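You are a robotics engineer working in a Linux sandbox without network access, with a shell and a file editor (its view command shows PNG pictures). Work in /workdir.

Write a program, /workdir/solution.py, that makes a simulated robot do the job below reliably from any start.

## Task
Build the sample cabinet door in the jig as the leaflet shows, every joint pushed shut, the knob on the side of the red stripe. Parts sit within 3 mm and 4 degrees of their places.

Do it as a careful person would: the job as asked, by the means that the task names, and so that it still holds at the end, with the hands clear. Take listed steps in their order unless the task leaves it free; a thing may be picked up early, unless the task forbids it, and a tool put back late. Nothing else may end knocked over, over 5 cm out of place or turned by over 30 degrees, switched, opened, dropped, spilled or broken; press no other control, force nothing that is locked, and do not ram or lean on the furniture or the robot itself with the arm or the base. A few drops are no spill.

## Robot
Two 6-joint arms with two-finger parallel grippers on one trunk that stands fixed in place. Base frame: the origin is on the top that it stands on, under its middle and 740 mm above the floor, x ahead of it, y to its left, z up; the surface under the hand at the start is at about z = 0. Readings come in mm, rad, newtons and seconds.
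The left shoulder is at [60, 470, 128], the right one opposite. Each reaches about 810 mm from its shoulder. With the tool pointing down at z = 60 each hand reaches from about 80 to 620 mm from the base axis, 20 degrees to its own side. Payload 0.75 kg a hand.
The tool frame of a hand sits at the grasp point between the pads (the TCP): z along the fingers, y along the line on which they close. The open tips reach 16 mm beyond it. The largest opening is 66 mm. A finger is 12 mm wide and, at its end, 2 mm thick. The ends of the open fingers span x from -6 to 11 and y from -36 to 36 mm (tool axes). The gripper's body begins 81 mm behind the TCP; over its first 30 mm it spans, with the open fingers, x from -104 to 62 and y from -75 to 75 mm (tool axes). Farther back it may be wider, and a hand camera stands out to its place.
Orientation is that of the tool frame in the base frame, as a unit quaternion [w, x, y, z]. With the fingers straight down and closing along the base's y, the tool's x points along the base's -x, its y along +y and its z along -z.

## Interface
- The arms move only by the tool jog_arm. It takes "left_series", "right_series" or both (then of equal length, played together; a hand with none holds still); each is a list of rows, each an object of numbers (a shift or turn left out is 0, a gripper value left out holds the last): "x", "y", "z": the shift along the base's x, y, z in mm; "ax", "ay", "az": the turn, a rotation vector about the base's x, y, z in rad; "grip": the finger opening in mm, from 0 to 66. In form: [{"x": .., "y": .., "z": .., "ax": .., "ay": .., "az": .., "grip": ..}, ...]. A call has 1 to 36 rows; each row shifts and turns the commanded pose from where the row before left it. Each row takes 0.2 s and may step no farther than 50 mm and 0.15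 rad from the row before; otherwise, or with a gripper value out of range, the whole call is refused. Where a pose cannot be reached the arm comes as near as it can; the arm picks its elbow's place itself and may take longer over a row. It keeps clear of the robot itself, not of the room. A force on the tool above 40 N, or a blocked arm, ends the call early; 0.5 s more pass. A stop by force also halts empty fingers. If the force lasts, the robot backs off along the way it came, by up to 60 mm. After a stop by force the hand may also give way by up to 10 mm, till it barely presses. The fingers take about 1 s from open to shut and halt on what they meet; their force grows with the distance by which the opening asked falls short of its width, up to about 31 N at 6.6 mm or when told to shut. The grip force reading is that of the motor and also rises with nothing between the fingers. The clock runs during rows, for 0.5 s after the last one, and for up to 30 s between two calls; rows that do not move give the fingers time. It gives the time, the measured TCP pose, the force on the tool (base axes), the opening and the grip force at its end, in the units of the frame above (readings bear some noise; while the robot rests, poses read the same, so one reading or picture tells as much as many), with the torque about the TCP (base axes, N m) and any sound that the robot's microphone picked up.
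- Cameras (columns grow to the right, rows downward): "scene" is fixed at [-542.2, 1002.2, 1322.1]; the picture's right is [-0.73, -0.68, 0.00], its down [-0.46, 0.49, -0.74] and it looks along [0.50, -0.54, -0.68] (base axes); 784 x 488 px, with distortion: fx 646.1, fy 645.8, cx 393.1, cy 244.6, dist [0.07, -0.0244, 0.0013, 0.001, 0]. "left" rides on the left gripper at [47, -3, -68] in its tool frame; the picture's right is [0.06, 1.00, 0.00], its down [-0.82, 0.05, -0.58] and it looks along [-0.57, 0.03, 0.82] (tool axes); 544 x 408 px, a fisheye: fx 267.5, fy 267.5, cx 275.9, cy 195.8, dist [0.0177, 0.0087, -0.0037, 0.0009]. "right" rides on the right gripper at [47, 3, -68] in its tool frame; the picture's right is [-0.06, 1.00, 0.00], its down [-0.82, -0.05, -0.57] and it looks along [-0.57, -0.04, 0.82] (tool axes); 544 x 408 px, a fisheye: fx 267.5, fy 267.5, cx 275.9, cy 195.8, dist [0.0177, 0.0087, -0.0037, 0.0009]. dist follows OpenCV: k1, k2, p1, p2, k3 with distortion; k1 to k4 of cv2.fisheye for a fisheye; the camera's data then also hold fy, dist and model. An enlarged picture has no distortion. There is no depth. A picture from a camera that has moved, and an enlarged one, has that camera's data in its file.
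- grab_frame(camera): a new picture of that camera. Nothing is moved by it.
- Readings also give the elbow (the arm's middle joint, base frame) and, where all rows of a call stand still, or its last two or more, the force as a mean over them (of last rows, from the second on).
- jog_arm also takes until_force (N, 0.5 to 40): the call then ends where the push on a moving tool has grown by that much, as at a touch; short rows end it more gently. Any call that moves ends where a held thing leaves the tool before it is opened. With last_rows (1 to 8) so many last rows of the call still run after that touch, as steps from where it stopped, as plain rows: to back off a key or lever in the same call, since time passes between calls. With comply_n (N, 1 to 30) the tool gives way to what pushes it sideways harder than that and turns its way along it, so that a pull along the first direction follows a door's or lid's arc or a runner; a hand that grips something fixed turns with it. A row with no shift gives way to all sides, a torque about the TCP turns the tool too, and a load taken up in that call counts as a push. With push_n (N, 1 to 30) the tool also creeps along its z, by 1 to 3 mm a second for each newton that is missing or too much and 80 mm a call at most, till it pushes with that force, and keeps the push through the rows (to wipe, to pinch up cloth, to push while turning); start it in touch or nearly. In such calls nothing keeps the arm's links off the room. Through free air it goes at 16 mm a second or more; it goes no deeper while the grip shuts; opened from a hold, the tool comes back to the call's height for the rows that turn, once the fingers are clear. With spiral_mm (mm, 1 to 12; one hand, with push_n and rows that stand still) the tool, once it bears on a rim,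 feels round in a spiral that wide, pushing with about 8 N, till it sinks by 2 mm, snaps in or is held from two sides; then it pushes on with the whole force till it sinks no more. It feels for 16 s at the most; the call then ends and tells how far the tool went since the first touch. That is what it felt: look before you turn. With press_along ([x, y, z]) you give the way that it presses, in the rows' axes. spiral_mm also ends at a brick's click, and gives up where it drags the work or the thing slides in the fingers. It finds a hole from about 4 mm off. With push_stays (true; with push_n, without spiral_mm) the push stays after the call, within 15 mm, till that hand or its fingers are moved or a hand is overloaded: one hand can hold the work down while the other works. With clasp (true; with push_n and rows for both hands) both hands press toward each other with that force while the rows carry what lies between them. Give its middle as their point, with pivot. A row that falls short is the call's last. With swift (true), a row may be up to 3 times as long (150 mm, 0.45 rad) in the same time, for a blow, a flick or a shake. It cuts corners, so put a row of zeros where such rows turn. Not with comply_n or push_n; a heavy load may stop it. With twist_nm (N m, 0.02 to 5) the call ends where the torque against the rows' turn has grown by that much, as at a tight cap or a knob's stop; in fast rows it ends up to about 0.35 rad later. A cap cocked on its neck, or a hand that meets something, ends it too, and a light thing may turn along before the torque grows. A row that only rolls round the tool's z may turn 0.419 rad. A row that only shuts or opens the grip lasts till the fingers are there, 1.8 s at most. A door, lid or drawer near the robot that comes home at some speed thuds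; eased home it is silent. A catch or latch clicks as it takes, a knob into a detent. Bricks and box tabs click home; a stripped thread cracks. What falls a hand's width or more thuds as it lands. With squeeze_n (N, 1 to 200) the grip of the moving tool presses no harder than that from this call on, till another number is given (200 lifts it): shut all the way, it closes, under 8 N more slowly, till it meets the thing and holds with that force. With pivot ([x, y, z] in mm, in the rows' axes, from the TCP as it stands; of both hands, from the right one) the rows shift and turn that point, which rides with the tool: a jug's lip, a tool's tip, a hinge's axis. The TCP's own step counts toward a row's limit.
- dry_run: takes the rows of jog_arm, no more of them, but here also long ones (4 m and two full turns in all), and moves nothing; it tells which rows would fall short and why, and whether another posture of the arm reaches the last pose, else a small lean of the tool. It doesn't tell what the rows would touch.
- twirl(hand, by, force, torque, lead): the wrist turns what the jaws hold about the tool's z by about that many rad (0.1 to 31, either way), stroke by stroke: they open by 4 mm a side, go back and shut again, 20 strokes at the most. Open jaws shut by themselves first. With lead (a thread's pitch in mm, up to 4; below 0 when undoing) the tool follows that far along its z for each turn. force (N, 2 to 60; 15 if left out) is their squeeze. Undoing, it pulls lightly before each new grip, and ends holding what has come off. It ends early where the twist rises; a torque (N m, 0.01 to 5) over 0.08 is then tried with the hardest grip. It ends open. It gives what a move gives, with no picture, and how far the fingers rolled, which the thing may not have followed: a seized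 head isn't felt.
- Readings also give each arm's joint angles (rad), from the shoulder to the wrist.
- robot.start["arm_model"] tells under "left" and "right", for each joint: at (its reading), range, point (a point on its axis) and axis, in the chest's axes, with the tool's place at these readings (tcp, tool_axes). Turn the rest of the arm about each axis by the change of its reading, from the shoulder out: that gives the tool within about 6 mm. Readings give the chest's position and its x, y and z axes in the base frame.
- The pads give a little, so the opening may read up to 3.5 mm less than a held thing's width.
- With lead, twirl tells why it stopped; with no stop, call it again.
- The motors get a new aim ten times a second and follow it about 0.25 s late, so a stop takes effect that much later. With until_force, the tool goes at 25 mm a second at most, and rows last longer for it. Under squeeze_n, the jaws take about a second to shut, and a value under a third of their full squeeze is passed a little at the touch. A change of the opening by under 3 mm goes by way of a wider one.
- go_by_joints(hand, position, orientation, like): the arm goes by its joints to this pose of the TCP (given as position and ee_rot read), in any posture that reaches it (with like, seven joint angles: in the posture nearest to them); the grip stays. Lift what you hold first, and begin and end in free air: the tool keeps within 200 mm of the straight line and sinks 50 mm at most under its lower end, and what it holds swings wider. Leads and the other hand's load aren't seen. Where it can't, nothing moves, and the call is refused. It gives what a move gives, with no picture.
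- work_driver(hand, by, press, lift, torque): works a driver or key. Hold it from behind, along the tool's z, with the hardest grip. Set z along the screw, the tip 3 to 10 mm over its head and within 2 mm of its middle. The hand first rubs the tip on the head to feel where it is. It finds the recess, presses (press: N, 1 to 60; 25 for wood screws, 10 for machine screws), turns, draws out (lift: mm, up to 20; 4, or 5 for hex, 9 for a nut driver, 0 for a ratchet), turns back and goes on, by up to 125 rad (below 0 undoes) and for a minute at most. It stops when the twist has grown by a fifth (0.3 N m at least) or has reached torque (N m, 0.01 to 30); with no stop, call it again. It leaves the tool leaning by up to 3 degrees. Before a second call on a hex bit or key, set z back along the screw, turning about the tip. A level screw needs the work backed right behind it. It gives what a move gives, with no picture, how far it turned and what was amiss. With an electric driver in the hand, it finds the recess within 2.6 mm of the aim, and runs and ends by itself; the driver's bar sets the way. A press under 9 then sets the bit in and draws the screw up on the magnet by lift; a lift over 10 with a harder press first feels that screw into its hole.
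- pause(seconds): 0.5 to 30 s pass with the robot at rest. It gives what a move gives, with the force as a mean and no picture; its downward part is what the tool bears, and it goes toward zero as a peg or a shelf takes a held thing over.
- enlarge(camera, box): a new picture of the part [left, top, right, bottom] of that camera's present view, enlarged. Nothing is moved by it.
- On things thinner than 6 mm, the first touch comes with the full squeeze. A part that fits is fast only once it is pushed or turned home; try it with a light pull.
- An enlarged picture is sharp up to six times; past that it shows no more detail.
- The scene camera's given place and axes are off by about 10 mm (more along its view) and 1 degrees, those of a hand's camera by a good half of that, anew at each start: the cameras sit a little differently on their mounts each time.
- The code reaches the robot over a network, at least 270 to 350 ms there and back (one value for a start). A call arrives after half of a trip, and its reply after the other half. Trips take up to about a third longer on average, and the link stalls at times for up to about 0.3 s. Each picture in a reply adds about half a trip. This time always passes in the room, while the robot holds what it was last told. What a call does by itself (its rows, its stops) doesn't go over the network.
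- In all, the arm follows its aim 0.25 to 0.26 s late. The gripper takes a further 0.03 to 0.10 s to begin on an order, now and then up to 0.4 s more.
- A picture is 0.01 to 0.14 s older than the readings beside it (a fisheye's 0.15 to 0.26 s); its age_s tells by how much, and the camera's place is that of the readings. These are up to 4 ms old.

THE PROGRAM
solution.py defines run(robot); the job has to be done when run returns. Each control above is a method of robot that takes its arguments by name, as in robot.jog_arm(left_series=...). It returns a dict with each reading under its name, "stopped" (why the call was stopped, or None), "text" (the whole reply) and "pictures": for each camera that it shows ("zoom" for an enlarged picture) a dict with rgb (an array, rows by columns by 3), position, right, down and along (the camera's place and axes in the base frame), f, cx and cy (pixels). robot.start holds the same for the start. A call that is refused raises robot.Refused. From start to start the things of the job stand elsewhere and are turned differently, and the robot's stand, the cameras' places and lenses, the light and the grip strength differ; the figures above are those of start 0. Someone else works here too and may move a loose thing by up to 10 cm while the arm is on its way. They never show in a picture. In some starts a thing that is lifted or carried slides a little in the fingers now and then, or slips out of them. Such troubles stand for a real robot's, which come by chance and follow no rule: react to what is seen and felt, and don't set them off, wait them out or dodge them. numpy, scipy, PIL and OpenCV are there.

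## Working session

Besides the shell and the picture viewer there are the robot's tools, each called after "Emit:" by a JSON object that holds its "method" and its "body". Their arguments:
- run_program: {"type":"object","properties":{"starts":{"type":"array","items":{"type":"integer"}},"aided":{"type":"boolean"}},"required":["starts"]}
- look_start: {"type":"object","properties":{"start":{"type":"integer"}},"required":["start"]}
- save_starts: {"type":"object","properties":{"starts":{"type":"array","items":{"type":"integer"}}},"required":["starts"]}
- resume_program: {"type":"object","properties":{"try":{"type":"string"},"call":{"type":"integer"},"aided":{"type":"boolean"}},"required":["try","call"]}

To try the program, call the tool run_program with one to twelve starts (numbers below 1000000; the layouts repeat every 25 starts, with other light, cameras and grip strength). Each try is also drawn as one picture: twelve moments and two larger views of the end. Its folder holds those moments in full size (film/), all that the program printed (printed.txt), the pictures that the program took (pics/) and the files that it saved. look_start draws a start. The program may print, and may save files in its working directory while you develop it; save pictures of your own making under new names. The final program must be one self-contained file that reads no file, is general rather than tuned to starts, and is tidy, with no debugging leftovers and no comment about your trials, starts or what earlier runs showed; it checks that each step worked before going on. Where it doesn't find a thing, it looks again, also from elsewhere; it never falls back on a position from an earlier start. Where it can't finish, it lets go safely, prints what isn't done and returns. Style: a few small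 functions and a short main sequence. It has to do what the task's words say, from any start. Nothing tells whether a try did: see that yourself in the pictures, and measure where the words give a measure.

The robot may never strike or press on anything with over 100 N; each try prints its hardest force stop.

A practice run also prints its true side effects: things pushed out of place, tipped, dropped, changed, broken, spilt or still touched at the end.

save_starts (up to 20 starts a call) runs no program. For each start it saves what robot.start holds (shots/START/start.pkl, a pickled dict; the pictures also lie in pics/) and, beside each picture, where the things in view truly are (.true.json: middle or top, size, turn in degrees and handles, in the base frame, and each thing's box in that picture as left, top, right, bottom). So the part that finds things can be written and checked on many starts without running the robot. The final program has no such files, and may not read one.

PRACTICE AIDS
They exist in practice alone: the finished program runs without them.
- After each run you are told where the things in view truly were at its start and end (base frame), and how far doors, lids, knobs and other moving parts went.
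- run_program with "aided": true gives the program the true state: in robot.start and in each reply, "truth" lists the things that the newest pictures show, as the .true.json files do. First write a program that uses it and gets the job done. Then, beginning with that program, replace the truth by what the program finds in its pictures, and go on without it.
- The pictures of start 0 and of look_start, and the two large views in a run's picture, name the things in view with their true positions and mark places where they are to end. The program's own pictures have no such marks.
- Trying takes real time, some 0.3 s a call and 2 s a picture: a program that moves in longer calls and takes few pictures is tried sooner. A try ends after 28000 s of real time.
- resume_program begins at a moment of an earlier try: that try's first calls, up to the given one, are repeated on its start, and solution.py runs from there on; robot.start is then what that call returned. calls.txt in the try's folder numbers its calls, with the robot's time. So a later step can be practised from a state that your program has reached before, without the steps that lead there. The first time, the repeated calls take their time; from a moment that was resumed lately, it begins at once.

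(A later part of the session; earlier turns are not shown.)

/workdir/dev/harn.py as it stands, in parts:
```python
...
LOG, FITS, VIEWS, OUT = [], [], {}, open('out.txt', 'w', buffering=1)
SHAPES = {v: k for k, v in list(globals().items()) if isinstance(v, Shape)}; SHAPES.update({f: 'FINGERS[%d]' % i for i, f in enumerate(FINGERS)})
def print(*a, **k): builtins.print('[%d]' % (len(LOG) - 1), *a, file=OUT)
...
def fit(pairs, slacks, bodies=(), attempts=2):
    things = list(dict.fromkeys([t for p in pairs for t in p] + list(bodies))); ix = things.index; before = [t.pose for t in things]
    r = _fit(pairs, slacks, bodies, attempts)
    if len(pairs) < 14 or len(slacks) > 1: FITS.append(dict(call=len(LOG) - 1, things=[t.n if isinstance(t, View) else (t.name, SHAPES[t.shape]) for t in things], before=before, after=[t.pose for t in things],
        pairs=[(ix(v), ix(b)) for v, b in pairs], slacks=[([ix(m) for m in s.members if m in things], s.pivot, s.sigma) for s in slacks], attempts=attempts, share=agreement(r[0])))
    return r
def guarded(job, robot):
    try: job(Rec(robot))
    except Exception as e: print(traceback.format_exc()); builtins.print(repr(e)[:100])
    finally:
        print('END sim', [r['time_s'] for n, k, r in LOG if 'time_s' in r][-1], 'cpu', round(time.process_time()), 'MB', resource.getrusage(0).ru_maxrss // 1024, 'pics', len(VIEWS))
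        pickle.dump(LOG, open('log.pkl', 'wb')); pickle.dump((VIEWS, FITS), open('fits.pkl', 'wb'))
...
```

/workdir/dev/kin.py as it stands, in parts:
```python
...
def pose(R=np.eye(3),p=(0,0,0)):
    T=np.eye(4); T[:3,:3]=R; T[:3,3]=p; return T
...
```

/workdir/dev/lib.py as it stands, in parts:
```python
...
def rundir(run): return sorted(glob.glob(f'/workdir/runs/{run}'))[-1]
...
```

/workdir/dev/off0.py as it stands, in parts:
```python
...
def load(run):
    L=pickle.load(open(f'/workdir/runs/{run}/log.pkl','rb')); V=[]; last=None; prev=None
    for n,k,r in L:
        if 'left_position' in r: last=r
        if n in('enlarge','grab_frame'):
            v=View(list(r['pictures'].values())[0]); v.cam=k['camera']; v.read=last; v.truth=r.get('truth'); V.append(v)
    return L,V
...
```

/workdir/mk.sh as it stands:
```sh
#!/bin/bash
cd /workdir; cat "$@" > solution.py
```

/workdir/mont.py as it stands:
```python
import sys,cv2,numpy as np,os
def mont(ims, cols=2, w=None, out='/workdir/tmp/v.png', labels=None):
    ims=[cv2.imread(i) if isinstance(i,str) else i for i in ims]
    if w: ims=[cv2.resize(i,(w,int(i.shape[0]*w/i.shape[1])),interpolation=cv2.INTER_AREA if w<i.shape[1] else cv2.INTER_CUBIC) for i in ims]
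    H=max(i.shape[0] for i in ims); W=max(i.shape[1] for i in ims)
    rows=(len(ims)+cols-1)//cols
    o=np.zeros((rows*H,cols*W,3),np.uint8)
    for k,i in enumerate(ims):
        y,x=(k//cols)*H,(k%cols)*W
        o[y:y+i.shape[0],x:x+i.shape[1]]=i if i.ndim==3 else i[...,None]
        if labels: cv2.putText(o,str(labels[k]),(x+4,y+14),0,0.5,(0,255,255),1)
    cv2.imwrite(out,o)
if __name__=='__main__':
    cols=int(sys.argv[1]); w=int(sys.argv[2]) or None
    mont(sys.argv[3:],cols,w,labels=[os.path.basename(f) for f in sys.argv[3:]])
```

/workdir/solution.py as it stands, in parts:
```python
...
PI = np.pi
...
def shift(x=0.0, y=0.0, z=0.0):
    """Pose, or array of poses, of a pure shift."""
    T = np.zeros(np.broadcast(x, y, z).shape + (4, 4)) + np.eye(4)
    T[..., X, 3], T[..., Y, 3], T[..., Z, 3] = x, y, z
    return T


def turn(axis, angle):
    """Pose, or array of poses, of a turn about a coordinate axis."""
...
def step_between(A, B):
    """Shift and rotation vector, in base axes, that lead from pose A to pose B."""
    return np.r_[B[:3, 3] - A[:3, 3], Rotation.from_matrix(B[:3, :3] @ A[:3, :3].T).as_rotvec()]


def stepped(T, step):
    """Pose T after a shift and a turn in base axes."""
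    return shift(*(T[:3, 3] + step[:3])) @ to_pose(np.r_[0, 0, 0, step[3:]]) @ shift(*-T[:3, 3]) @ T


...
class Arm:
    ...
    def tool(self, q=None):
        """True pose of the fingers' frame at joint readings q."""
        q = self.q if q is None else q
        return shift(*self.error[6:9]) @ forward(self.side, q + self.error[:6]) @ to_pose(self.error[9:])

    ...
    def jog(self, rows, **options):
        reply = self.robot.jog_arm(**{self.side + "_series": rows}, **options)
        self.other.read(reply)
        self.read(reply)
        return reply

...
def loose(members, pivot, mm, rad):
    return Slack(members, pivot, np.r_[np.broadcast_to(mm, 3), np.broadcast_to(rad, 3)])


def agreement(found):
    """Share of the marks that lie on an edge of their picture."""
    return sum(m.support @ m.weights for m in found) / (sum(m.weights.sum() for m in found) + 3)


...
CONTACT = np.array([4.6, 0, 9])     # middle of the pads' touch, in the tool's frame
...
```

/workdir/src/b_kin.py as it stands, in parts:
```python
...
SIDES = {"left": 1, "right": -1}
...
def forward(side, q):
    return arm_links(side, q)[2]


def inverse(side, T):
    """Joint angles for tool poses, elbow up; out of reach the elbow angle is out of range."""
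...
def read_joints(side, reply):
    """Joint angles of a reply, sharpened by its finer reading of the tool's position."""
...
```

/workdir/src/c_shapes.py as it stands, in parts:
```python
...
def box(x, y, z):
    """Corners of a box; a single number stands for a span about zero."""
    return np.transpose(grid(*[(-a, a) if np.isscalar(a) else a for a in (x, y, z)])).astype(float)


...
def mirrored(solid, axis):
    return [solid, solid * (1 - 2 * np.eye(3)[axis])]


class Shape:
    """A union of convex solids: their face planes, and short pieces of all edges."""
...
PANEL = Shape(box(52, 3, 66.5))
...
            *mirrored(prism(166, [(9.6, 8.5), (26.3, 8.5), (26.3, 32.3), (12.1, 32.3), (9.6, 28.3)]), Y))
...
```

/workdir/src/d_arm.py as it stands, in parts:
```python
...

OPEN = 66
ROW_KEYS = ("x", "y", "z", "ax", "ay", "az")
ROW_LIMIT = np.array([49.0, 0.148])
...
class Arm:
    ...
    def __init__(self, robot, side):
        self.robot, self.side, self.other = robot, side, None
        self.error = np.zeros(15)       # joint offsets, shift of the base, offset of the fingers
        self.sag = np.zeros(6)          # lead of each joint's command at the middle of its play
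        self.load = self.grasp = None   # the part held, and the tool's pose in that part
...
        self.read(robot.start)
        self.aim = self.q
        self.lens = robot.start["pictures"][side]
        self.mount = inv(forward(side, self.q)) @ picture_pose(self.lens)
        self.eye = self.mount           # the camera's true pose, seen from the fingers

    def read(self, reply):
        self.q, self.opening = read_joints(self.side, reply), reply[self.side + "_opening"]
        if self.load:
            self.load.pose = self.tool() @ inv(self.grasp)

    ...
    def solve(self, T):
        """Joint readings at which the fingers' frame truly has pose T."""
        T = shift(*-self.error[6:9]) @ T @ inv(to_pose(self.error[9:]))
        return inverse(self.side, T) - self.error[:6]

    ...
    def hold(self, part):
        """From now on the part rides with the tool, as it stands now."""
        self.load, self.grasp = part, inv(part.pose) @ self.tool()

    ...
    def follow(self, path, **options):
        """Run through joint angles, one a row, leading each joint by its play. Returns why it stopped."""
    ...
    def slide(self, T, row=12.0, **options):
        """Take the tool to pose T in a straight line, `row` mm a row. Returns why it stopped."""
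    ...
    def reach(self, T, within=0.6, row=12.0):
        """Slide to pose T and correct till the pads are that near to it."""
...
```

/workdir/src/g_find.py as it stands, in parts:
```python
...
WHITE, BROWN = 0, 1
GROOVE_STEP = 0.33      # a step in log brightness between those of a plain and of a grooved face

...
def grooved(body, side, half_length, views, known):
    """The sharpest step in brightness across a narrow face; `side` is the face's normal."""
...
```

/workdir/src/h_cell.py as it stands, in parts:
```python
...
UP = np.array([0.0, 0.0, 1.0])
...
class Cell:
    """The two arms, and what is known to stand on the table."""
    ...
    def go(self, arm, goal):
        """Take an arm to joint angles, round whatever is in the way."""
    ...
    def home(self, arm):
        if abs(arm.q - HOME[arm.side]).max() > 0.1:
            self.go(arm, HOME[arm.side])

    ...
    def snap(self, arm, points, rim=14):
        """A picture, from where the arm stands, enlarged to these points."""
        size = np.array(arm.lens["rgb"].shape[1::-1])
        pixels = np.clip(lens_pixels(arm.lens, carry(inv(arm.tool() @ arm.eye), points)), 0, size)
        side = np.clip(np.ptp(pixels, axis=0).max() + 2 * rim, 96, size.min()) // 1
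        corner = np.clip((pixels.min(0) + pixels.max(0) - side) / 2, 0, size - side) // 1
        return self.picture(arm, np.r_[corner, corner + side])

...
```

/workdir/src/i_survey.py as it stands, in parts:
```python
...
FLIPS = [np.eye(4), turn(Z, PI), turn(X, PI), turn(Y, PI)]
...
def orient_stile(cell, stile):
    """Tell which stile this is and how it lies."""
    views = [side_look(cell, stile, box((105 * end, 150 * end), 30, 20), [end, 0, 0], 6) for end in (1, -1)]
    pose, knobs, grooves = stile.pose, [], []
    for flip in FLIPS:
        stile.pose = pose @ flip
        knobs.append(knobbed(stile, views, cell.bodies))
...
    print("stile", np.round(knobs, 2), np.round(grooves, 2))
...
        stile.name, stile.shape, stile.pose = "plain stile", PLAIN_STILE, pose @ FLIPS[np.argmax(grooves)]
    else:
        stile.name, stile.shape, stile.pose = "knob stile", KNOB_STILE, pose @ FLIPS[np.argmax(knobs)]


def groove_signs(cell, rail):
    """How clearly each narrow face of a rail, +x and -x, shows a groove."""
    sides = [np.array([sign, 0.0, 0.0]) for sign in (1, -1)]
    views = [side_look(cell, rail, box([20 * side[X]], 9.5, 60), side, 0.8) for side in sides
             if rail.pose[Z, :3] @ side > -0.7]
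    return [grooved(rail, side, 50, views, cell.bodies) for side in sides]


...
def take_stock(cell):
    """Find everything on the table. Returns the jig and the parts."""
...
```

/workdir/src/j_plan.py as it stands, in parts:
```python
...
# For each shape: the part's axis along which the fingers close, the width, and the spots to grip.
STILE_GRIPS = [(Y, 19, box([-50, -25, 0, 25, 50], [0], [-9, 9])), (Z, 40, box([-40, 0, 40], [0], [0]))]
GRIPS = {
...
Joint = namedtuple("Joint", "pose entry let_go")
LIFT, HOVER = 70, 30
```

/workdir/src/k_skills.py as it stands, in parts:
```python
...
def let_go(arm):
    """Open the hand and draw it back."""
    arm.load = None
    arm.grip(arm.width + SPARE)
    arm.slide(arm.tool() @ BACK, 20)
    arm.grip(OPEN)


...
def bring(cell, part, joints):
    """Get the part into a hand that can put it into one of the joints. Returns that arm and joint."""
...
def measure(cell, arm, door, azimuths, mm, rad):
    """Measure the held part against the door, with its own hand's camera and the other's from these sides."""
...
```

```bash
cd /workdir && python3 - <<'E'
def sub(f,a,b):
    s=open(f).read(); assert a in s,(f,a); open(f,'w').write(s.replace(a,b))
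sub('src/g_find.py',"GROOVE_STEP = 0.13 ","GROOVE_STEP = 0.33 ")
sub('src/i_survey.py',"grooves.append(grooved(stile, UP, 20, 135, views, cell.bodies) - grooved(stile, -UP, 20, 135, views, cell.bodies))","grooves.append(grooved(stile, UP, 135, views, cell.bodies))")
sub('src/i_survey.py',"if max(grooves) > 0.5 and pose[Z, Z] * (1 if np.argmax(grooves) < 2 else -1) > 0:","if max(knobs) < 0.5:")
sub('src/i_survey.py',"grooved(rail, side, 20, 50, views, cell.bodies)","grooved(rail, side, 50, views, cell.bodies)")
sub('src/d_arm.py',"self.load = self.grasp = None   # the part held, and the tool's pose in that part","self.load = self.grasp = None   # the part held, and the tool's pose in that part\n        self.width = OPEN               # of that part between the fingers")
sub('src/d_arm.py','ROW_KEYS = (','OPEN = 66\nROW_KEYS = (')
sub('src/h_cell.py','OPEN = 66\n','')
sub('src/j_plan.py',"box([-50, -25, 0, 25, 50], [0], [-6, 6])","box([-50, -25, 0, 25, 50], [0], [-9, 9])")
sub('src/c_shapes.py',"JIG = Shape(box(166, 40, (0, 8.5)), *mirrored(box((150.5, 166), 9.6, (8.5, 28.3)), X),","JIG = Shape(box(166, 40, (0, 8.5)), box(150.5, 9.6, (8.5, 12)), *mirrored(box((150.5, 166), 9.6, (8.5, 28.3)), X),")
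s=open('src/k_skills.py').read()
s=s[:s.index('def insert(')]
open('src/k_skills.py','w').write(s)
E
cat >> dev/harn.py <<'E'
class Pk(pickle.Pickler):
    def persistent_id(s, o):
        if isinstance(o, Shape): return ('shape', SHAPES[o])
        if isinstance(o, Rec): return ('robot', 0)
        if isinstance(o, type) and o.__name__ in globals() and o is globals()[o.__name__] and o.__module__ == __name__: return ('shape', o.__name__)
def checkpoint(tag, *state):
    with open('ck_%d.pkl' % (len(LOG) - 1 + CALL0[0]), 'wb') as f: Pk(f).dump(state)
    print('CK', tag, len(LOG) - 1 + CALL0[0])
CALL0 = [0]
def restore(robot, run, call):
    CALL0[0] = call
    class Up(pickle.Unpickler):
        def persistent_load(s, p): return robot if p[0] == 'robot' else eval(p[1])
    return Up(open('/workdir/runs/%s/ck_%d.pkl' % (run, call), 'rb')).load()
def rel(joint_pose, part):
    return (step_between(np.eye(4), inv(joint_pose) @ part.pose) * [1, 1, 1, 57.3, 57.3, 57.3]).round(1)
def force(arm):
    r = next(l[2] for l in LOG[::-1] if arm.side + '_force' in l[2]); return np.round(r[arm.side + '_force'])
E
cat > dev/p7.py <<'E'
def at(joint, x=0, y=0, z=0, lean=0, tilt=0, pivot=(0, 0, 0), yaw=0):
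    P = shift(*pivot)
    return joint.pose @ shift(x, y, z) @ P @ turn(X, lean) @ turn(Y, tilt) @ turn(Z, yaw) @ inv(P)

def go_path(arm, joint, poses, tag):
    st = arm.follow(list(arm.solve(np.array(poses) @ arm.grasp)))
    print('   ', tag, rel(joint.pose, arm.load), force(arm), st or '')
    return st

def between(A, B, n):
    s = step_between(A, B); return [stepped(A, s * (k + 1) / n) for k in range(n)]

def hover(cell, arm, joint, door):
    cell.go(arm, arm.solve(shift(z=joint.entry + HOVER) @ joint.pose @ arm.grasp))
    measure(cell, arm, door, [1.05], 3, 0.04)
    arm.reach(shift(z=joint.entry + 8) @ joint.pose @ arm.grasp)
    measure(cell, arm, door, [None, 2.6], 1, 0.01)

def placed(cell, arm, part, joint, door):
    view = cell.snap(arm.other, part.corners)
    pivot = shift(*part.pose[:3, 3])
    found, _ = fit([(view, body) for body in door + [part]], [loose([view], pivot, 1.5, 0.005), loose([part], pivot, 3, 0.03)], cell.bodies)
    print("  placed", rel(joint.pose, part))
    part.pose = joint.pose
    for a in (arm.other, arm): cell.home(a)

def job(robot):
    cell = Cell(robot)
    jig, parts = take_stock(cell)
    door = [jig]
    checkpoint('stock', cell, door, parts)
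    part = next(p for p in parts if p.name == 'plain stile')
    arm, joint = bring(cell, part, [Joint(jig.pose @ shift(z=32) @ f, 20, 0) for f in FLIPS[:2]])
    hover(cell, arm, joint, door)
    checkpoint('stile', cell, door, parts, arm, joint)
    low = (150, 0, -20)
    A = at(joint, -4, 0, 22, 0, 0.04, low); arm.reach(A @ arm.grasp)
    B = at(joint, -4, 0, 7, 0, 0.04, low); go_path(arm, joint, between(A, B, 5), 'down')
    C = at(joint, 3, 0, 7, 0, 0.04, low); go_path(arm, joint, between(B, C, 5), 'slide')
    D = at(joint, 3, 0, 2); go_path(arm, joint, between(C, D, 6), 'level')
    E = at(joint, 0, 0, -6); go_path(arm, joint, between(D, E, 4), 'push')
    go_path(arm, joint, between(E, joint.pose, 2), 'ease')
    let_go(arm); placed(cell, arm, part, joint, door); door.append(part)
    part = next(p for p in parts if p.name == 'middle rail')
    arm, joint = bring(cell, part, [Joint(jig.pose @ shift(z=112) @ f, 16, 0) for f in FLIPS])
    hover(cell, arm, joint, door)
    checkpoint('rail', cell, door, parts, arm, joint)
    joint = Joint(jig.pose @ shift(z=112), 16, 0); flip = np.round(inv(joint.pose) @ part.pose); flip[:3, 3] = 0
    part.pose = part.pose @ inv(flip); arm.hold(part)
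    for dx, dy in [(0, y) for y in (0, 1, -1, 2, -2, 0.5, -0.5, 1.5, -1.5)] + [(x, 0) for x in (1, -1, 2, -2)]:
        A = at(joint, dx, dy, 19); arm.reach(A @ arm.grasp, 0.3)
        print('try', dx, dy, rel(joint.pose, part))
        B = at(joint, dx, dy, 12); go_path(arm, joint, between(A, B, 7), 'a')
        if part.pose[Z, 3] - joint.pose[Z, 3] < 14.5:
            C = at(joint, dx, dy, 2); go_path(arm, joint, between(B, C, 7), 'b')
        arm.slide(at(joint, dx, dy, 22) @ arm.grasp, 4)
    measure(cell, arm, door, [None, 1.05], 1, 0.01)
def run(robot): guarded(job, robot)
E
./mk.sh src/*.py dev/harn.py dev/p7.py; python3 -c "import ast;ast.parse(open('solution.py').read())"
```

```text
(no output)
```

Emit:
{"method": "run_program", "body": {"starts": [9,13,22], "aided": true}}

```text
start 9: the program ran to its end; ended at 328 s after 120 calls; force stops 2, the hardest at 43 N; side effects: none; picture: runs/012_start9/film.png
truly, at the start (base frame, mm): plain stile middle [462.0, -88.0, 20.0], turned -86.0 degrees; knob stile middle [149.0, -123.0, 20.0], turned -94.0 degrees; end rail middle [601.0, 489.0, 10.0], turned -105.0 degrees; end rail middle [38.0, 149.0, 10.0], turned -174.0 degrees; middle rail middle [473.0, 431.0, 10.0], turned -82.0 degrees; door panel middle [231.0, -255.0, 72.0], turned -87.0 degrees; door panel middle [321.0, -251.0, 72.0], turned -87.0 degrees; rail holder middle [325.0, 320.0, 12.0], turned -90.0 degrees; panel holder middle [278.0, -253.0, 13.0], turned -87.0 degrees; door leaflet middle [616.0, 95.0, 133.0], turned -88.0 degrees
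truly, at the end (base frame, mm): plain stile middle [310.0, 29.0, 32.0], turned -90.0 degrees; knob stile middle [149.0, -123.0, 20.0], turned -94.0 degrees; end rail middle [601.0, 489.0, 10.0], turned -105.0 degrees; end rail middle [38.0, 149.0, 10.0], turned -174.0 degrees; middle rail middle [454.0, 452.0, 10.0], turned -81.0 degrees; door panel middle [231.0, -255.0, 72.0], turned -87.0 degrees; door panel middle [321.0, -251.0, 72.0], turned -87.0 degrees; rail holder middle [325.0, 320.0, 12.0], turned -90.0 degrees; door leaflet middle [616.0, 95.0, 133.0], turned -88.0 degrees; seedling plug middle [305.0, -489.0, 33.0], turned 10.0 degrees; plant basket middle [225.0, -489.0, 25.0], turned -90.0 degrees; dome middle [385.0, -489.0, 18.0], turned 180.0 degrees; seedling plug middle [305.0, -572.0, 33.0], turned -40.0 degrees; panel holder middle [278.0, -253.0, 13.0], turned -87.0 degrees; dome middle [385.0, -572.0, 18.0], turned 180.0 degrees; seedling plug middle [305.0, -655.0, 33.0], turned -90.0 degrees
Lost('the fingers did not meet the middle rail')

start 13: the program ran to its end; ended at 495 s after 256 calls; force stops 0; side effects: sd rail mid is still touched; picture: runs/012_start13/film.png
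truly, at the start (base frame, mm): plain stile middle [428.0, -37.0, 20.0], turned 102.0 degrees; knob stile middle [117.0, 164.0, 20.0], turned 87.0 degrees; end rail middle [391.0, 188.0, 10.0], turned 102.0 degrees; end rail middle [225.0, 114.0, 10.0], turned 150.0 degrees; middle rail middle [217.0, 356.0, 10.0], turned -85.0 degrees; door panel middle [212.0, -329.0, 72.0], turned -127.0 degrees; door panel middle [283.0, -384.0, 72.0], turned -127.0 degrees; rail holder middle [325.0, 270.0, 12.0], turned -90.0 degrees; door leaflet middle [606.0, 68.0, 133.0], turned -88.0 degrees; panel holder middle [249.0, -358.0, 13.0], turned -127.0 degrees
truly, at the end (base frame, mm): plain stile middle [310.0, -21.0, 32.0], turned -90.0 degrees; knob stile middle [117.0, 164.0, 20.0], turned 87.0 degrees; end rail middle [391.0, 188.0, 10.0], turned 102.0 degrees; end rail middle [225.0, 114.0, 10.0], turned 150.0 degrees; middle rail middle [309.0, -24.0, 134.0], turned -90.0 degrees; door panel middle [212.0, -329.0, 72.0], turned -127.0 degrees; door panel middle [283.0, -384.0, 72.0], turned -127.0 degrees; rail holder middle [325.0, 270.0, 12.0], turned -90.0 degrees; door leaflet middle [606.0, 68.0, 133.0], turned -88.0 degrees; panel holder middle [249.0, -358.0, 13.0], turned -127.0 degrees

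start 22: the program ran to its end; ended at 499 s after 246 calls; force stops 0; side effects: sd rail mid is still touched; picture: runs/012_start22/film.png
truly, at the start (base frame, mm): plain stile middle [372.0, -60.0, 20.0], turned -76.0 degrees; knob stile middle [109.0, 72.0, 20.0], turned -95.0 degrees; end rail middle [425.0, 191.0, 10.0], turned 157.0 degrees; end rail middle [370.0, 402.0, 10.0], turned -71.0 degrees; middle rail middle [458.0, 316.0, 10.0], turned -134.0 degrees; door panel middle [195.0, -376.0, 72.0], turned -57.0 degrees; door panel middle [267.0, -329.0, 72.0], turned -57.0 degrees; dome middle [335.0, -539.0, 18.0], turned 180.0 degrees; seedling plug middle [255.0, -539.0, 33.0], turned 10.0 degrees; rail holder middle [275.0, 270.0, 12.0], turned -90.0 degrees; dome middle [335.0, -622.0, 18.0], turned 180.0 degrees; seedling plug middle [255.0, -622.0, 33.0], turned -40.0 degrees; panel holder middle [231.0, -353.0, 13.0], turned -57.0 degrees; plant basket middle [183.0, -543.0, 25.0], turned -90.0 degrees; dome middle [335.0, -705.0, 18.0], turned 180.0 degrees; door leaflet middle [564.0, -20.0, 133.0], turned -90.0 degrees
truly, at the end (base frame, mm): plain stile middle [260.0, -20.0, 32.0], turned 90.0 degrees; knob stile middle [109.0, 72.0, 20.0], turned -95.0 degrees; end rail middle [425.0, 191.0, 10.0], turned 157.0 degrees; end rail middle [370.0, 402.0, 10.0], turned -71.0 degrees; middle rail middle [262.0, -15.0, 134.0], turned -90.0 degrees; door panel middle [195.0, -376.0, 72.0], turned -57.0 degrees; door panel middle [267.0, -329.0, 72.0], turned -57.0 degrees; rail holder middle [275.0, 270.0, 12.0], turned -90.0 degrees; door leaflet middle [564.0, -20.0, 133.0], turned -90.0 degrees; panel holder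 middle [231.0, -353.0, 13.0], turned -57.0 degrees
```

```bash
cd /workdir && cut -c1-170 runs/012_start9/out.txt | head -40; echo =====; cut -c1-150 runs/012_start13/out.txt; echo =====; cut -c1-150 runs/012_start22/out.txt
```

```text
[50] stile [ 0.16  1.07  0.03 -0.03] [0.01 0.01 0.33 0.33]
[54] stile [ 0.04 -0.24  0.   -0.01] [2.15 2.15 0.33 0.33]
[68] rails [[1.04, 0.14], [1.01, 0.23], [1.94, 1.61]]
[68] CK stock 68
[71]   sight plain stile 0.74 3.5
[78]   grip right 19 18.7 [-0.47 -0.56  0.61 -0.    0.    0.  ]
[83]   measure 0.72 0.65 [ 0.2 -0.5  2.6  0.6 -0.2  0.1]
[93]   measure 0.71 0.63 [ 1.5 -0.  -1.5 -0.3  0.2 -0.3]
[93] CK stile 93
[96]     down [-2.7 -0.6 15.8  0.1  2.2  0.1] [1. 1. 6.] 
[97]     slide [ 0.6 -2.  12.9 -0.2  2.8  0. ] [-11. -27.  -3.] 
[98]     level [ 0.5 -2.  -1.4  0.1  0.9 -0.3] [12. 24.  1.] 
[99]     push [ 0.7 -1.7 -1.4 -0.5 -0.4 -0.3] [11. 22.  4.] 
[100]     ease [-0.4 -1.1  0.8 -0.3 -0.  -0.3] [-2. -9. -7.] 
[104]   placed [ 2.2  0.2  0.2  0.1  0.1 -0.3]
[109]   sight middle rail 0.73 1.8
[114] STOP stopped in row 1 (left hand): the force on the tool passed its limit at 41 N (the readings are from after the stop); the commanded pose is now the measured one
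[116] STOP stopped in row 1 (left hand): the force on the tool passed its limit at 43 N (the readings are from after the stop); the commanded pose is now the measured one
[118]   grip left 40 0.0 [ -5.61  -5.83 -16.71  -0.01   0.05  -0.  ]
[120] Traceback (most recent call last):
  File "solution.py", line 1290, in guarded
    try: job(Rec(robot))
         ~~~^^^^^^^^^^^^
  File "solution.py", line 1357, in job
    arm, joint = bring(cell, part, [Joint(jig.pose @ shift(z=112) @ f, 16, 0) for f in FLIPS])
                 ~~~~~^^^^^^^^^^^^^^^^^^^^^^^^^^^^^^^^^^^^^^^^^^^^^^^^^^^^^^^^^^^^^^^^^^^^^^^^
  File "solution.py", line 1234, in bring
    arm = next((arm for arm in cell.arms if arm.load is part), None) or pick(cell, part, joints)
                                                                        ~~~~^^^^^^^^^^^^^^^^^^^^
  File "solution.py", line 1193, in pick
    close_on(cell, arm, part, *[a[costs[arm].argmin()] for a in catalogue(part.shape)])
    ~~~~~~~~^^^^^^^^^^^^^^^^^^^^^^^^^^^^^^^^^^^^^^^^^^^^^^^^^^^^^^^^^^^^^^^^^^^^^^^^^^^
  File "solution.py", line 1174, in close_on
    raise Lost("the fingers did not meet the %s" % part.name)
<run_path>.Lost: the fingers did not meet the middle rail

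[120] END sim 328.1 cpu 16 MB 379 pics 38
=====
[48] stile [ 0.86 -0.06 -0.02 -0.08] [0.01 0.01 0.33 0.33]
[52] stile [ 0.02 -0.07 -0.12 -0.07] [1.89 1.89 0.33 0.33]
[66] rails [[0.6, 0.09], [0.48, 0.09], [0.84, 0.81]]
[66] CK stock 66
[69]   sight plain stile 0.75 1.8
[80]   grip right 19 18.3 [-0.94 -2.01 -3.31 -0.01  0.    0.  ]
[85]   measure 0.7 0.64 [ 1.  -0.5 -2.5  0.3 -1.2 -0.2]
[95]   measure 0.69 0.61 [ 0.4 -0.2 -1.7  0.3 -0.   0.2]
[95] CK stile 95
[98]     down [-2.7 -0.8 14.7  0.   2.4 -0.2] [2. 4. 4.] 
[99]     slide [-0.5 -1.5 13.4  0.3  3.2 -0.1] [-10. -28.  -2.] 
[100]     level [-1.4 -1.4  2.1  0.3  1.5 -0.3] [ 8. 12.  3.] 
[101]     push [-0.6 -1.3 -0.9 -0.2  0.1 -0.1] [ 9. 16.  6.] 
[102]     ease [-0.8 -0.5  1.2 -0.   0.2 -0.2] [-3. -9. -7.] 
[106]   placed [-2.1 -1.6  3.5  0.9  0.  -0.2]
[110]   sight middle rail 0.7 1.8
[119]   grip left 40 39.4 [-1.24  0.41 -0.98  0.    0.    0.  ]
[123]   sight middle rail 0.64 4.8
[135]   grip right 19 18.7 [-1.07  1.34 -4.3   0.02  0.01  0.  ]
[143]   measure 0.59 0.62 [-0.1 -2.1 -0.5  0.  -2.  -0.7]
[153]   measure 0.6 0.58 [ 0.3 -0.7 -2.6 -2.   1.6  0.3]
[153] CK rail 153
[158] try 0 0 [ 0.2 -0.8 16.1 -0.1 -0.3  0.3]
[159]     a [-1.5  0.3 14.4  0.   0.4 -0.2] [ 8. 13. 11.] 
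[160]     b [-3.5 -0.5 13.7  0.6  1.7 -0.3] [ 8. 12. 17.] 
[166] try 0 1 [-1.1  0.8 15.4 -0.1 -0.1 -0. ]
[167]     a [-2.   1.5 13.6 -0.2  0.5 -0. ] [ 3.  8. 10.] 
[168]     b [-5.2  1.8 12.4  0.2  1.8 -0.2] [ 6. 13. 17.] 
[174] try 0 -1 [-0.8 -2.4 22.  -0.2  0.1  0.1]
[175]     a [-3.8 -1.7 20.9 -0.1  1.1 -0.3] [ 6. 10. 14.] 
[181] try 0 2 [ 0.5  2.2 17.  -0.2 -0.1 -0.1]
[182]     a [-0.1  1.8 15.5 -0.2  0.2 -0. ] [3. 6. 5.] 
[188] try 0 -2 [ 0.9 -2.6 19.5 -0.  -0.3  0.2]
[189]     a [ 1.8 -1.5 14.3  0.  -0.2  0.1] [4. 6. 6.] 
[190]     b [-1.8 -0.9 12.6  0.5  1.2  0.1] [ 8. 12. 16.] 
[196] try 0 0.5 [ 0.1  0.8 19.1  0.1 -0.2 -0.1]
[197]     a [ 0.7  0.1 12.2  0.1 -0.  -0.1] [ 5.  9. 11.] 
[198]     b [-1.6  0.1 11.3  0.4  1.2 -0.3] [ 7. 12. 15.] 
[204] try 0 -0.5 [-0.8 -0.6 18.7 -0.2  0.1 -0.1]
[205]     a [-1.5  0.3 13.2  0.   0.2 -0.1] [1. 3. 5.] 
[206]     b [-5.4  0.6  9.6  0.2  1.4 -0.3] [ 8. 13. 16.] 
[212] try 0 1.5 [ 0.3  0.8 18.9 -0.2 -0.1  0.2]
[213]     a [-1.1  2.7 14.5 -0.   0.4 -0.1] [1. 3. 6.] 
[219] try 0 -1.5 [ 0.8 -1.8 20.4 -0.1 -0.  -0.1]
[220]     a [ 0.2 -1.  16.2  0.2  0.2  0.1] [3. 3. 6.] 
[224] try 1 0 [ 1.  -0.  18.9  0.1  0.1  0. ]
[225]     a [ 0.4 -0.  14.5 -0.   0.4  0. ] [1. 3. 5.] 
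[226]     b [-1.3  0.4  8.1  0.2  1.  -0.1] [ 4.  8. 13.] 
[232] try -1 0 [-1.4  0.9 20.2 -0.1  0.3 -0.2]
[233]     a [-2.   1.8 13.  -0.1  0.3 -0.2] [1. 3. 6.] 
[234]     b [-3.7  0.9  6.7 -0.1  1.  -0.2] [ 4.  9. 11.] 
[240] try 2 0 [ 2.2  0.7 19.2  0.2 -0.  -0.2]
[241]     a [ 1.2  0.3 13.1  0.1  0.5 -0.2] [5. 7. 4.] 
[242]     b [ 1.6  0.3  7.4  0.3  0.6 -0.2] [4. 4. 5.] 
[248] try -2 0 [-2.8  0.8 20.   0.1  0.   0.2]
[249]     a [-1.5  0.8 12.8 -0.1  0.1  0.2] [1. 3. 6.] 
[250]     b [-4.7 -0.   5.3  0.1  0.8  0.2] [ 5. 11. 12.] 
[256]   measure 0.21 0.46 [-1.2 -0.1 -1.5 -0.1  1.1  0. ]
[256] END sim 494.4 cpu 18 MB 378 pics 47
=====
[49] stile [ 0.15  1.3  -0.04  0.03] [0.01 0.01 0.33 0.33]
[53] stile [ 0.06 -0.12 -0.08 -0.  ] [1.96 1.96 0.33 0.33]
[66] rails [[1.15, 0.85], [0.95, 0.11], [0.14, 1.58]]
[66] CK stock 66
[68]   sight plain stile 0.71 0.9
[79]   grip right 19 18.6 [-0.38  0.13  0.59  0.01  0.   -0.  ]
[84]   measure 0.7 0.63 [-0.9 -3.4  0.9 -0.3 -0.9  0.2]
[94]   measure 0.72 0.6 [ 1.9 -0.4 -0.7 -0.1  0.7 -0.4]
[94] CK stile 94
[97]     down [-3.1  0.  19.5  0.3  3.2  0.2] [2. 4. 5.] 
[98]     slide [ 3.9  0.9 14.5  0.2  2.9  0. ] [ 8. 20. -2.] 
[99]     level [ 3.5  0.9  8.4  0.5  1.2 -0.1] [ -5. -13.  -2.] 
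[100]     push [ 2.4  0.8 -0.2  0.2  0.4 -0. ] [ -6. -18.  -0.] 
[101]     ease [ 2.3  1.   1.6  0.2  0.2 -0.1] [ 3.  1. -7.] 
[105]   placed [ 1.8  1.5 -0.4 -0.1  0.1  0.1]
[109]   sight middle rail 0.73 2.1
[118]   grip left 40 38.7 [-0.16 -0.71  0.82  0.01 -0.    0.  ]
[122]   sight middle rail 0.65 5.6
[129]   grip right 19 18.1 [ 0.51 -0.12 -0.42  0.   -0.   -0.  ]
[137]   measure 0.66 0.62 [-1.2  1.6 -0.1 -0.5  0.3  0.1]
[145]   measure 0.57 0.59 [-0.4 -1.   0.5  1.1 -0.1 -0.4]
[145] CK rail 145
[150] try 0 0 [-1.2  0.4 19.5 -0.  -0.1  0.1]
[151]     a [-0.7 -0.1 11.  -0.1  0.2 -0.1] [3. 6. 5.] 
[152]     b [-0.3 -0.6  4.2  0.   0.4 -0.2] [1. 5. 6.] 
[158] try 0 1 [-0.4  1.  19.8 -0.   0.1  0.1]
[159]     a [-0.6  1.  15.1  0.   0.4 -0.1] [0. 5. 6.] 
[165] try 0 -1 [-0.3 -1.6 19.9 -0.1  0.1  0. ]
[166]     a [-1.3 -1.  16.   0.1  0.5 -0.2] [3. 6. 6.] 
[170] try 0 2 [-0.2  2.  19.1 -0.1  0.1 -0. ]
[171]     a [-1.   0.8 13.6 -0.5  0.2  0. ] [1. 5. 6.] 
[172]     b [-0.9  0.6  4.9 -0.5  0.1 -0. ] [-0.  2.  5.] 
[178] try 0 -2 [-0.1 -1.4 18.7  0.2  0.1 -0.1]
[179]     a [-0.4 -1.8 13.9  0.3  0.2 -0.2] [4. 6. 6.] 
[180]     b [-0.4 -1.6  6.7  0.5  0.5 -0.3] [2. 3. 6.] 
[186] try 0 0.5 [-0.3  1.2 18.8  0.1 -0.   0. ]
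[187]     a [-1.7  0.9 15.1  0.1  0.1 -0.1] [2. 4. 7.] 
[193] try 0 -0.5 [-0.1 -0.8 20.5  0.2  0.1  0.1]
[194]     a [-0.3 -1.  17.4  0.3  0.3  0. ] [2. 5. 6.] 
[200] try 0 1.5 [-1.7  0.4 20.   0.1  0.2 -0.1]
[201]     a [-2.5  0.6 14.6  0.2  0.3 -0.2] [0. 4. 7.] 
[207] try 0 -1.5 [ 1.4 -1.8 18.7 -0.3 -0.1  0. ]
[208]     a [ 0.6 -1.5 16.2 -0.2  0.1 -0.1] [1. 3. 5.] 
[214] try 1 0 [ 1.1 -0.3 19.3  0.  -0.1  0. ]
[215]     a [ 0.1 -0.2 12.4  0.1  0.5 -0.2] [2. 5. 6.] 
[216]     b [ 0.4 -0.4  6.3  0.1  0.4 -0.3] [1. 4. 6.] 
[222] try -1 0 [-1.2 -0.7 18.9 -0.2  0.1  0. ]
[223]     a [-1.5 -0.3 13.4 -0.2 -0.  -0.1] [1. 3. 5.] 
[224]     b [-1.4 -0.2  3.9 -0.2 -0.  -0.3] [1. 4. 6.] 
[230] try 2 0 [ 2.5  1.2 19.1  0.4 -0.1 -0.1]
[231]     a [ 2.5 -0.3 13.8  0.2  0.1  0. ] [1. 6. 6.] 
[232]     b [ 0.6 -0.2  9.   0.1  0.9 -0.3] [ 4. 10. 14.] 
[238] try -2 0 [-3.5  0.  20.8 -0.2  0.2 -0.1]
[239]     a [-3.5  0.3 13.3 -0.   0.3  0.1] [2. 3. 6.] 
[240]     b [-3.2 -0.1  2.  -0.1  0.   0. ] [2. 5. 6.] 
[246]   measure 0.61 0.59 [-0.7 -1.7 -2.5 -2.9  0.2 -0. ]
[246] END sim 498.1 cpu 18 MB 379 pics 47
```

```bash
cd /workdir && cat > dev/stiff.py <<'E'
exec(open('/workdir/dev/lib.py').read())
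def jac(side,q):
    T=forward(side,q); return np.array([step_between(T,forward(side,q+1e-5*d))/1e-5 for d in np.eye(6)]).T*np.r_[[1e-3]*3,1,1,1][:,None]
def series(L,side):
    q=read_joints(side,L[0][2]); C=forward(side,q); out=[]
    for i,(n,k,r) in enumerate(L):
        if n!='jog_arm': continue
        q=read_joints(side,r)
        for row in k.get(side+'_series',[]): C=stepped(C,np.array([row.get(a,0) for a in ROW_KEYS]))
        if r['stopped']: C=forward(side,q)
        if side+'_series' in k:
            W=np.r_[r[side+'_force'],r[side+'_moment']]; out.append((i,q,inverse(side,C)-q,jac(side,q).T@W,W))
    return out
if __name__=='__main__':
  for run in sys.argv[1:]:
    L=pickle.load(open(rundir(run)+'/log.pkl','rb'))
    for side in SIDES:
        S=series(L,side); D=[(b[2]-a[2],b[3]-a[3]) for a,b in zip(S,S[1:]) if abs(a[1]-b[1]).max()<0.05]
        if len(D)<15: continue
        dl,dt=np.array(D).transpose(1,0,2)
        print(run,side,len(D),'K',np.round([-(dl[:,j]@dt[:,j])/(dl[:,j]@dl[:,j]) for j in range(6)]),'corr',np.round([np.corrcoef(dl[:,j],dt[:,j])[0,1] for j in range(6)],2),'sd lag',(dl.std(0)*1000).round(1),'sd tau',dt.std(0).round(2))
E
python3 dev/stiff.py 012_start13 012_start22 011_start9 011_start13 011_start22
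python3 - <<'E'
import pickle,numpy as np
L=pickle.load(open('/workdir/runs/012_start9/log.pkl','rb'))
for i in range(106,121):
    n,k,r=L[i]; print(i,n,r.get('time_s'),r.get('left_position'),r.get('left_force'),r.get('left_opening'),len(k.get('left_series',[])),[(t['centre'],t['yaw']) for t in r.get('truth') or [] if t['name']=='middle rail'],r.get('sound'))
E
```

```text
012_start13 right 130 K [130.  76. 274.  11. -66.   2.] corr [-0.57 -0.45 -0.59 -0.22  0.17 -0.13] sd lag [ 2.9 15.6  9.8  5.   7.2  3.8] sd tau [0.65 2.61 4.47 0.25 2.79 0.06]
012_start22 right 125 K [ 94.  86. 396.   3. -89.  -0.] corr [-0.54 -0.54 -0.82 -0.07  0.25 -0.  ] sd lag [ 3.  16.9  8.8  4.5  6.2  3.9] sd tau [0.53 2.72 4.23 0.23 2.21 0.06]
011_start9 left 33 K [  -0.   -3.  440.   23. -233.    1.] corr [-0.    0.05 -0.83 -0.31  0.49 -0.02] sd lag [ 2.5 13.7  7.1  3.5  4.8  3. ] sd tau [0.6  1.68 3.77 0.26 2.3  0.05]
011_start9 right 158 K [ 82.  86. 343.  16. -23.   2.] corr [-0.24 -0.41 -0.64 -0.24  0.05 -0.18] sd lag [ 2.3 12.9  7.2  5.   5.2  4.6] sd tau [0.8  2.73 3.84 0.33 2.39 0.06]
011_start13 left 50 K [ -1.  49.  50.  12. -34.   0.] corr [-0.01 -0.46 -0.34 -0.35  0.22 -0.28] sd lag [ 4.8 26.3 24.7 16.7 12.1 43.3] sd tau [1.34 2.86 3.56 0.54 1.85 0.07]
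011_start13 right 119 K [ 91.  69. 253.  12. -49.   1.] corr [-0.44 -0.38 -0.66 -0.24  0.16 -0.06] sd lag [ 3.  14.7  9.9  5.1  7.4  4.2] sd tau [0.61 2.7  3.8  0.26 2.32 0.04]
011_start22 left 26 K [121.  25. 330.  23.   6.   4.] corr [-0.36 -0.28 -0.73 -0.27 -0.01 -0.22] sd lag [ 2.1 11.   4.8  3.   4.5  3.4] sd tau [0.67 0.92 2.27 0.26 1.3  0.06]
011_start22 right 113 K [101. 106. 387.  17. -31.   1.] corr [-0.42 -0.64 -0.75 -0.23  0.09 -0.04] sd lag [ 2.6 17.6  7.9  4.5  6.2  3.9] sd tau [0.63 2.91 4.08 0.32 2.21 0.06]
106 jog_arm 301.1 [299.9, 398.0, 373.0] [-3.0, 1.8, 0.5] 66.2 5 [([473.0, 431.0, 10.0], -82.0)] None
107 jog_arm 306.4 [300.6, 397.5, 372.8] [-1.8, 1.6, -0.4] 66.2 0 [([473.0, 431.0, 10.0], -82.0)] None
108 jog_arm 310.1 [474.1, 432.9, 90.0] [-12.8, 0.5, -1.1] 66.2 12 [([473.0, 431.0, 10.0], -82.0)] None
109 enlarge None None None None 0 [([473.0, 431.0, 10.0], -82.0)] None
110 jog_arm 312.1 [475.0, 433.4, 89.8] [-7.5, -0.1, 1.3] 50.1 2 [([473.0, 431.0, 10.0], -82.0)] None
111 jog_arm 313.2 [473.1, 433.1, 88.4] [14.7, -2.2, 0.0] 50.1 1 [([473.0, 431.0, 10.0], -82.0)] None
112 jog_arm 314.2 [474.6, 433.1, 93.7] [8.1, -0.2, -2.4] 50.1 1 [([473.0, 431.0, 10.0], -82.0)] None
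113 jog_arm 316.5 [476.3, 432.5, 35.3] [0.0, -0.7, 31.5] 50.2 7 [([448.0, 444.0, 9.0], -83.0)] None
114 jog_arm 317.8 [478.4, 432.3, 36.0] [-3.4, -0.4, 0.7] 49.9 1 [([450.0, 444.0, 10.0], -83.0)] None
115 jog_arm 318.9 [478.5, 432.1, 35.6] [-22.4, 2.5, 24.8] 50.3 1 [([450.0, 444.0, 9.0], -83.0)] None
116 jog_arm 320.1 [478.8, 432.2, 35.7] [-0.2, -0.1, 4.6] 50.0 1 [([451.0, 444.0, 10.0], -83.0)] None
117 jog_arm 321.2 [479.2, 432.0, 35.5] [-9.6, 1.6, 23.4] 50.6 1 [([451.0, 444.0, 9.0], -83.0)] None
118 jog_arm 323.1 [482.4, 436.7, 35.1] [-6.5, 5.7, 20.3] 0.0 2 [([457.0, 426.0, 9.0], -83.0)] None
119 jog_arm 325.9 [482.6, 433.8, 36.2] [-2.6, -0.1, 0.0] 59.9 2 [([454.0, 452.0, 10.0], -81.0)] None
120 jog_arm 328.1 [484.5, 435.1, 105.6] [-1.2, -0.7, -7.8] 60.1 7 [([454.0, 452.0, 10.0], -81.0)] None
```

```bash
cd /workdir && cat > tmp/a.py <<'E'
__name__='x'
exec(open('/workdir/dev/stiff.py').read())
for run in '012_start13 012_start22 011_start9'.split():
    L=pickle.load(open(rundir(run)+'/log.pkl','rb')); side='right'
    S=series(L,side); P=[(a,b) for a,b in zip(S,S[1:]) if abs(a[1]-b[1]).max()<0.03]
    best=[]
    for lam in (0,0.01,0.03,0.1,0.3):
      for w in (0,0.1,0.3,1):
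        A=[];y=[]
        for a,b in P:
            J=jac(side,b[1]); dl=b[2]-a[2]; dW=b[4]-a[4]
            Jw=J*np.r_[1,1,1,w,w,w][:,None]
            M=np.linalg.solve(Jw@Jw.T+(lam**2+1e-9)*np.eye(6),Jw)
            A.append(-(M*dl)[:3]); y.append(dW[:3])
        A=np.vstack(A); y=np.concatenate(y); K=np.linalg.lstsq(A,y,rcond=None)[0]
        best.append((np.std(y-A@K).round(2),lam,w,K.round()))
    print(run,np.std(y).round(1),*sorted(best,key=lambda b:b[0])[:3],sep='\n  ')
E
python3 tmp/a.py
```

```text
012_start13
  9.4
  (np.float64(7.42), 0, 0, array([157., 129., 589., 124., 343.,   0.]))
  (np.float64(7.42), 0.01, 0, array([157., 129., 589., 124., 343.,   0.]))
  (np.float64(7.42), 0.03, 0, array([158., 130., 595., 125., 346.,   0.]))
012_start22
  7.6
  (np.float64(3.94), 0, 0, array([175., 135., 743., 180., 412.,   0.]))
  (np.float64(3.94), 0.01, 0, array([175., 136., 744., 180., 412.,   0.]))
  (np.float64(3.94), 0.03, 0, array([176., 136., 750., 180., 416.,   0.]))
011_start9
  8.0
  (np.float64(5.87), 0, 0.1, array([ 134.,   69.,  197.,    4., -250.,  -29.]))
  (np.float64(5.87), 0, 0.3, array([ 134.,   69.,  197.,    4., -250.,  -29.]))
  (np.float64(5.87), 0, 1, array([ 134.,   69.,  197.,    4., -250.,  -29.]))
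```

```bash
cd /workdir && sed -n '1,/^def job/p' dev/p7.py | head -n -1 > dev/x0.py && cat >> dev/x0.py <<'E'
def canon(arm, joint_pose):
    part = arm.load; flip = np.round(inv(joint_pose) @ part.pose); flip[:3, 3] = 0
    part.pose = part.pose @ inv(flip); arm.hold(part)
def which(robot, table):
    p = np.array(robot.start['right_position'])
    for run, call in table:
        L = pickle.load(open('/workdir/runs/%s/log.pkl' % run, 'rb'))
        r = next(l[2] for l in L[:call + 1][::-1] if 'right_position' in l[2])
        if 'right_position' not in robot.start or norm(p - r['right_position']) < 2: return restore(robot, run, call)
def regrip(cell, arm):
    part = arm.load; own = cell.snap(arm, part.corners); before = part.pose
    found, _ = fit([(own, part)], [loose([part], arm.tool() @ shift(*CONTACT), [1.5, 0, 1.5], [0, 0.04, 0])], [], 2)
    print('     slip', rel(before, part), round(agreement(found), 2)); arm.hold(part)
E
cat > dev/x1.py <<'E'
def job(robot):
    cell, door, parts, arm, joint = restore(robot, RUN, CALL)
    joint = Joint(door[0].pose @ shift(z=112), 16, 0); canon(arm, joint.pose); part = arm.load
    print('grasp', arm.grasp.round(2).tolist())
    regrip(cell, arm)
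    def call(tag, rows, **k):
        t = LOG[-1][2].get('time_s', 0); r = arm.jog(rows, press_along=[0, 0, -1], **k); arm.aim = arm.q + arm.sag
        print('   ', tag, rel(joint.pose, part), force(arm), round(r['time_s'] - t), (r['stopped'] or '')[:150], [l for l in r['text'].split('\n') if ':' not in l[:22]][:3] if tag[0] == 's' else '')
    R = joint.pose[:3, :3]
    def rows(pts): return [dict(zip('xyz', map(float, R @ d))) for d in np.diff(np.array(pts, float), axis=0)]
    for mode in ('spiral', 'zig'):
      for dx, dy in [(0, 2.5), (2.5, -2), (-2.5, 1.5), (0, -2.5), (2, 1)]:
        arm.reach(at(joint, dx, dy, 20) @ arm.grasp, 1)
        print(mode, dx, dy, rel(joint.pose, part))
        if mode == 'spiral':
            for _ in range(2):
                call('s', [{}] * 2, push_n=10, spiral_mm=5)
                if rel(joint.pose, part)[2] < 3: break
        else:
            t = np.linspace(0, 1, 37)
            call('z0', [{}] * 6, push_n=3)
            call('zy', rows(np.c_[0 * t, 5 * np.sin(2 * PI * t), 0 * t]), push_n=3)
            if rel(joint.pose, part)[2] > 3: call('zx', rows(np.c_[5 * np.sin(2 * PI * t), 0 * t, 0 * t]), push_n=3)
        arm.slide(shift(z=26 - rel(joint.pose, part)[2]) @ arm.tool(), 4)
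        regrip(cell, arm)
def run(robot): guarded(job, robot)
E
cat > xk.sh <<'E'
#!/bin/bash
# xk.sh RUN CALL files...
cd /workdir; R=$1; C=$2; shift 2; ./mk.sh src/*.py dev/harn.py dev/x0.py "$@"; echo "RUN, CALL = '$R', $C" >> solution.py
E
chmod +x xk.sh; ./xk.sh 012_start22 145 dev/x1.py; sed -n 143,148p runs/012_start22/calls.txt
```

```text
143 351.0 s jog_arm
144 356.2 s jog_arm
145 356.5 s enlarge
146 358.0 s jog_arm
147 359.0 s jog_arm
148 360.0 s jog_arm
```

Emit:
{"method": "resume_program", "body": {"try": "012_start22", "call": 145, "aided": true}}

```text
start 22: the program ran to its end; ended at 571 s after 74 calls; force stops 0; side effects: sd rail mid is still touched; picture: runs/013_start22/film.png
truly, at the start (base frame, mm): plain stile middle [372.0, -60.0, 20.0], turned -76.0 degrees; knob stile middle [109.0, 72.0, 20.0], turned -95.0 degrees; end rail middle [425.0, 191.0, 10.0], turned 157.0 degrees; end rail middle [370.0, 402.0, 10.0], turned -71.0 degrees; middle rail middle [458.0, 316.0, 10.0], turned -134.0 degrees; door panel middle [195.0, -376.0, 72.0], turned -57.0 degrees; door panel middle [267.0, -329.0, 72.0], turned -57.0 degrees; dome middle [335.0, -539.0, 18.0], turned 180.0 degrees; seedling plug middle [255.0, -539.0, 33.0], turned 10.0 degrees; rail holder middle [275.0, 270.0, 12.0], turned -90.0 degrees; dome middle [335.0, -622.0, 18.0], turned 180.0 degrees; seedling plug middle [255.0, -622.0, 33.0], turned -40.0 degrees; panel holder middle [231.0, -353.0, 13.0], turned -57.0 degrees; plant basket middle [183.0, -543.0, 25.0], turned -90.0 degrees; dome middle [335.0, -705.0, 18.0], turned 180.0 degrees; door leaflet middle [564.0, -20.0, 133.0], turned -90.0 degrees
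truly, at the end (base frame, mm): plain stile middle [260.0, -21.0, 32.0], turned 90.0 degrees; knob stile middle [109.0, 72.0, 20.0], turned -95.0 degrees; end rail middle [425.0, 191.0, 10.0], turned 157.0 degrees; end rail middle [370.0, 402.0, 10.0], turned -71.0 degrees; middle rail middle [253.0, -36.0, 148.0], turned -92.0 degrees; door panel middle [195.0, -376.0, 72.0], turned -57.0 degrees; door panel middle [267.0, -329.0, 72.0], turned -57.0 degrees; rail holder middle [275.0, 270.0, 12.0], turned -90.0 degrees; door leaflet middle [564.0, -20.0, 133.0], turned -90.0 degrees; panel holder middle [231.0, -353.0, 13.0], turned -57.0 degrees
```

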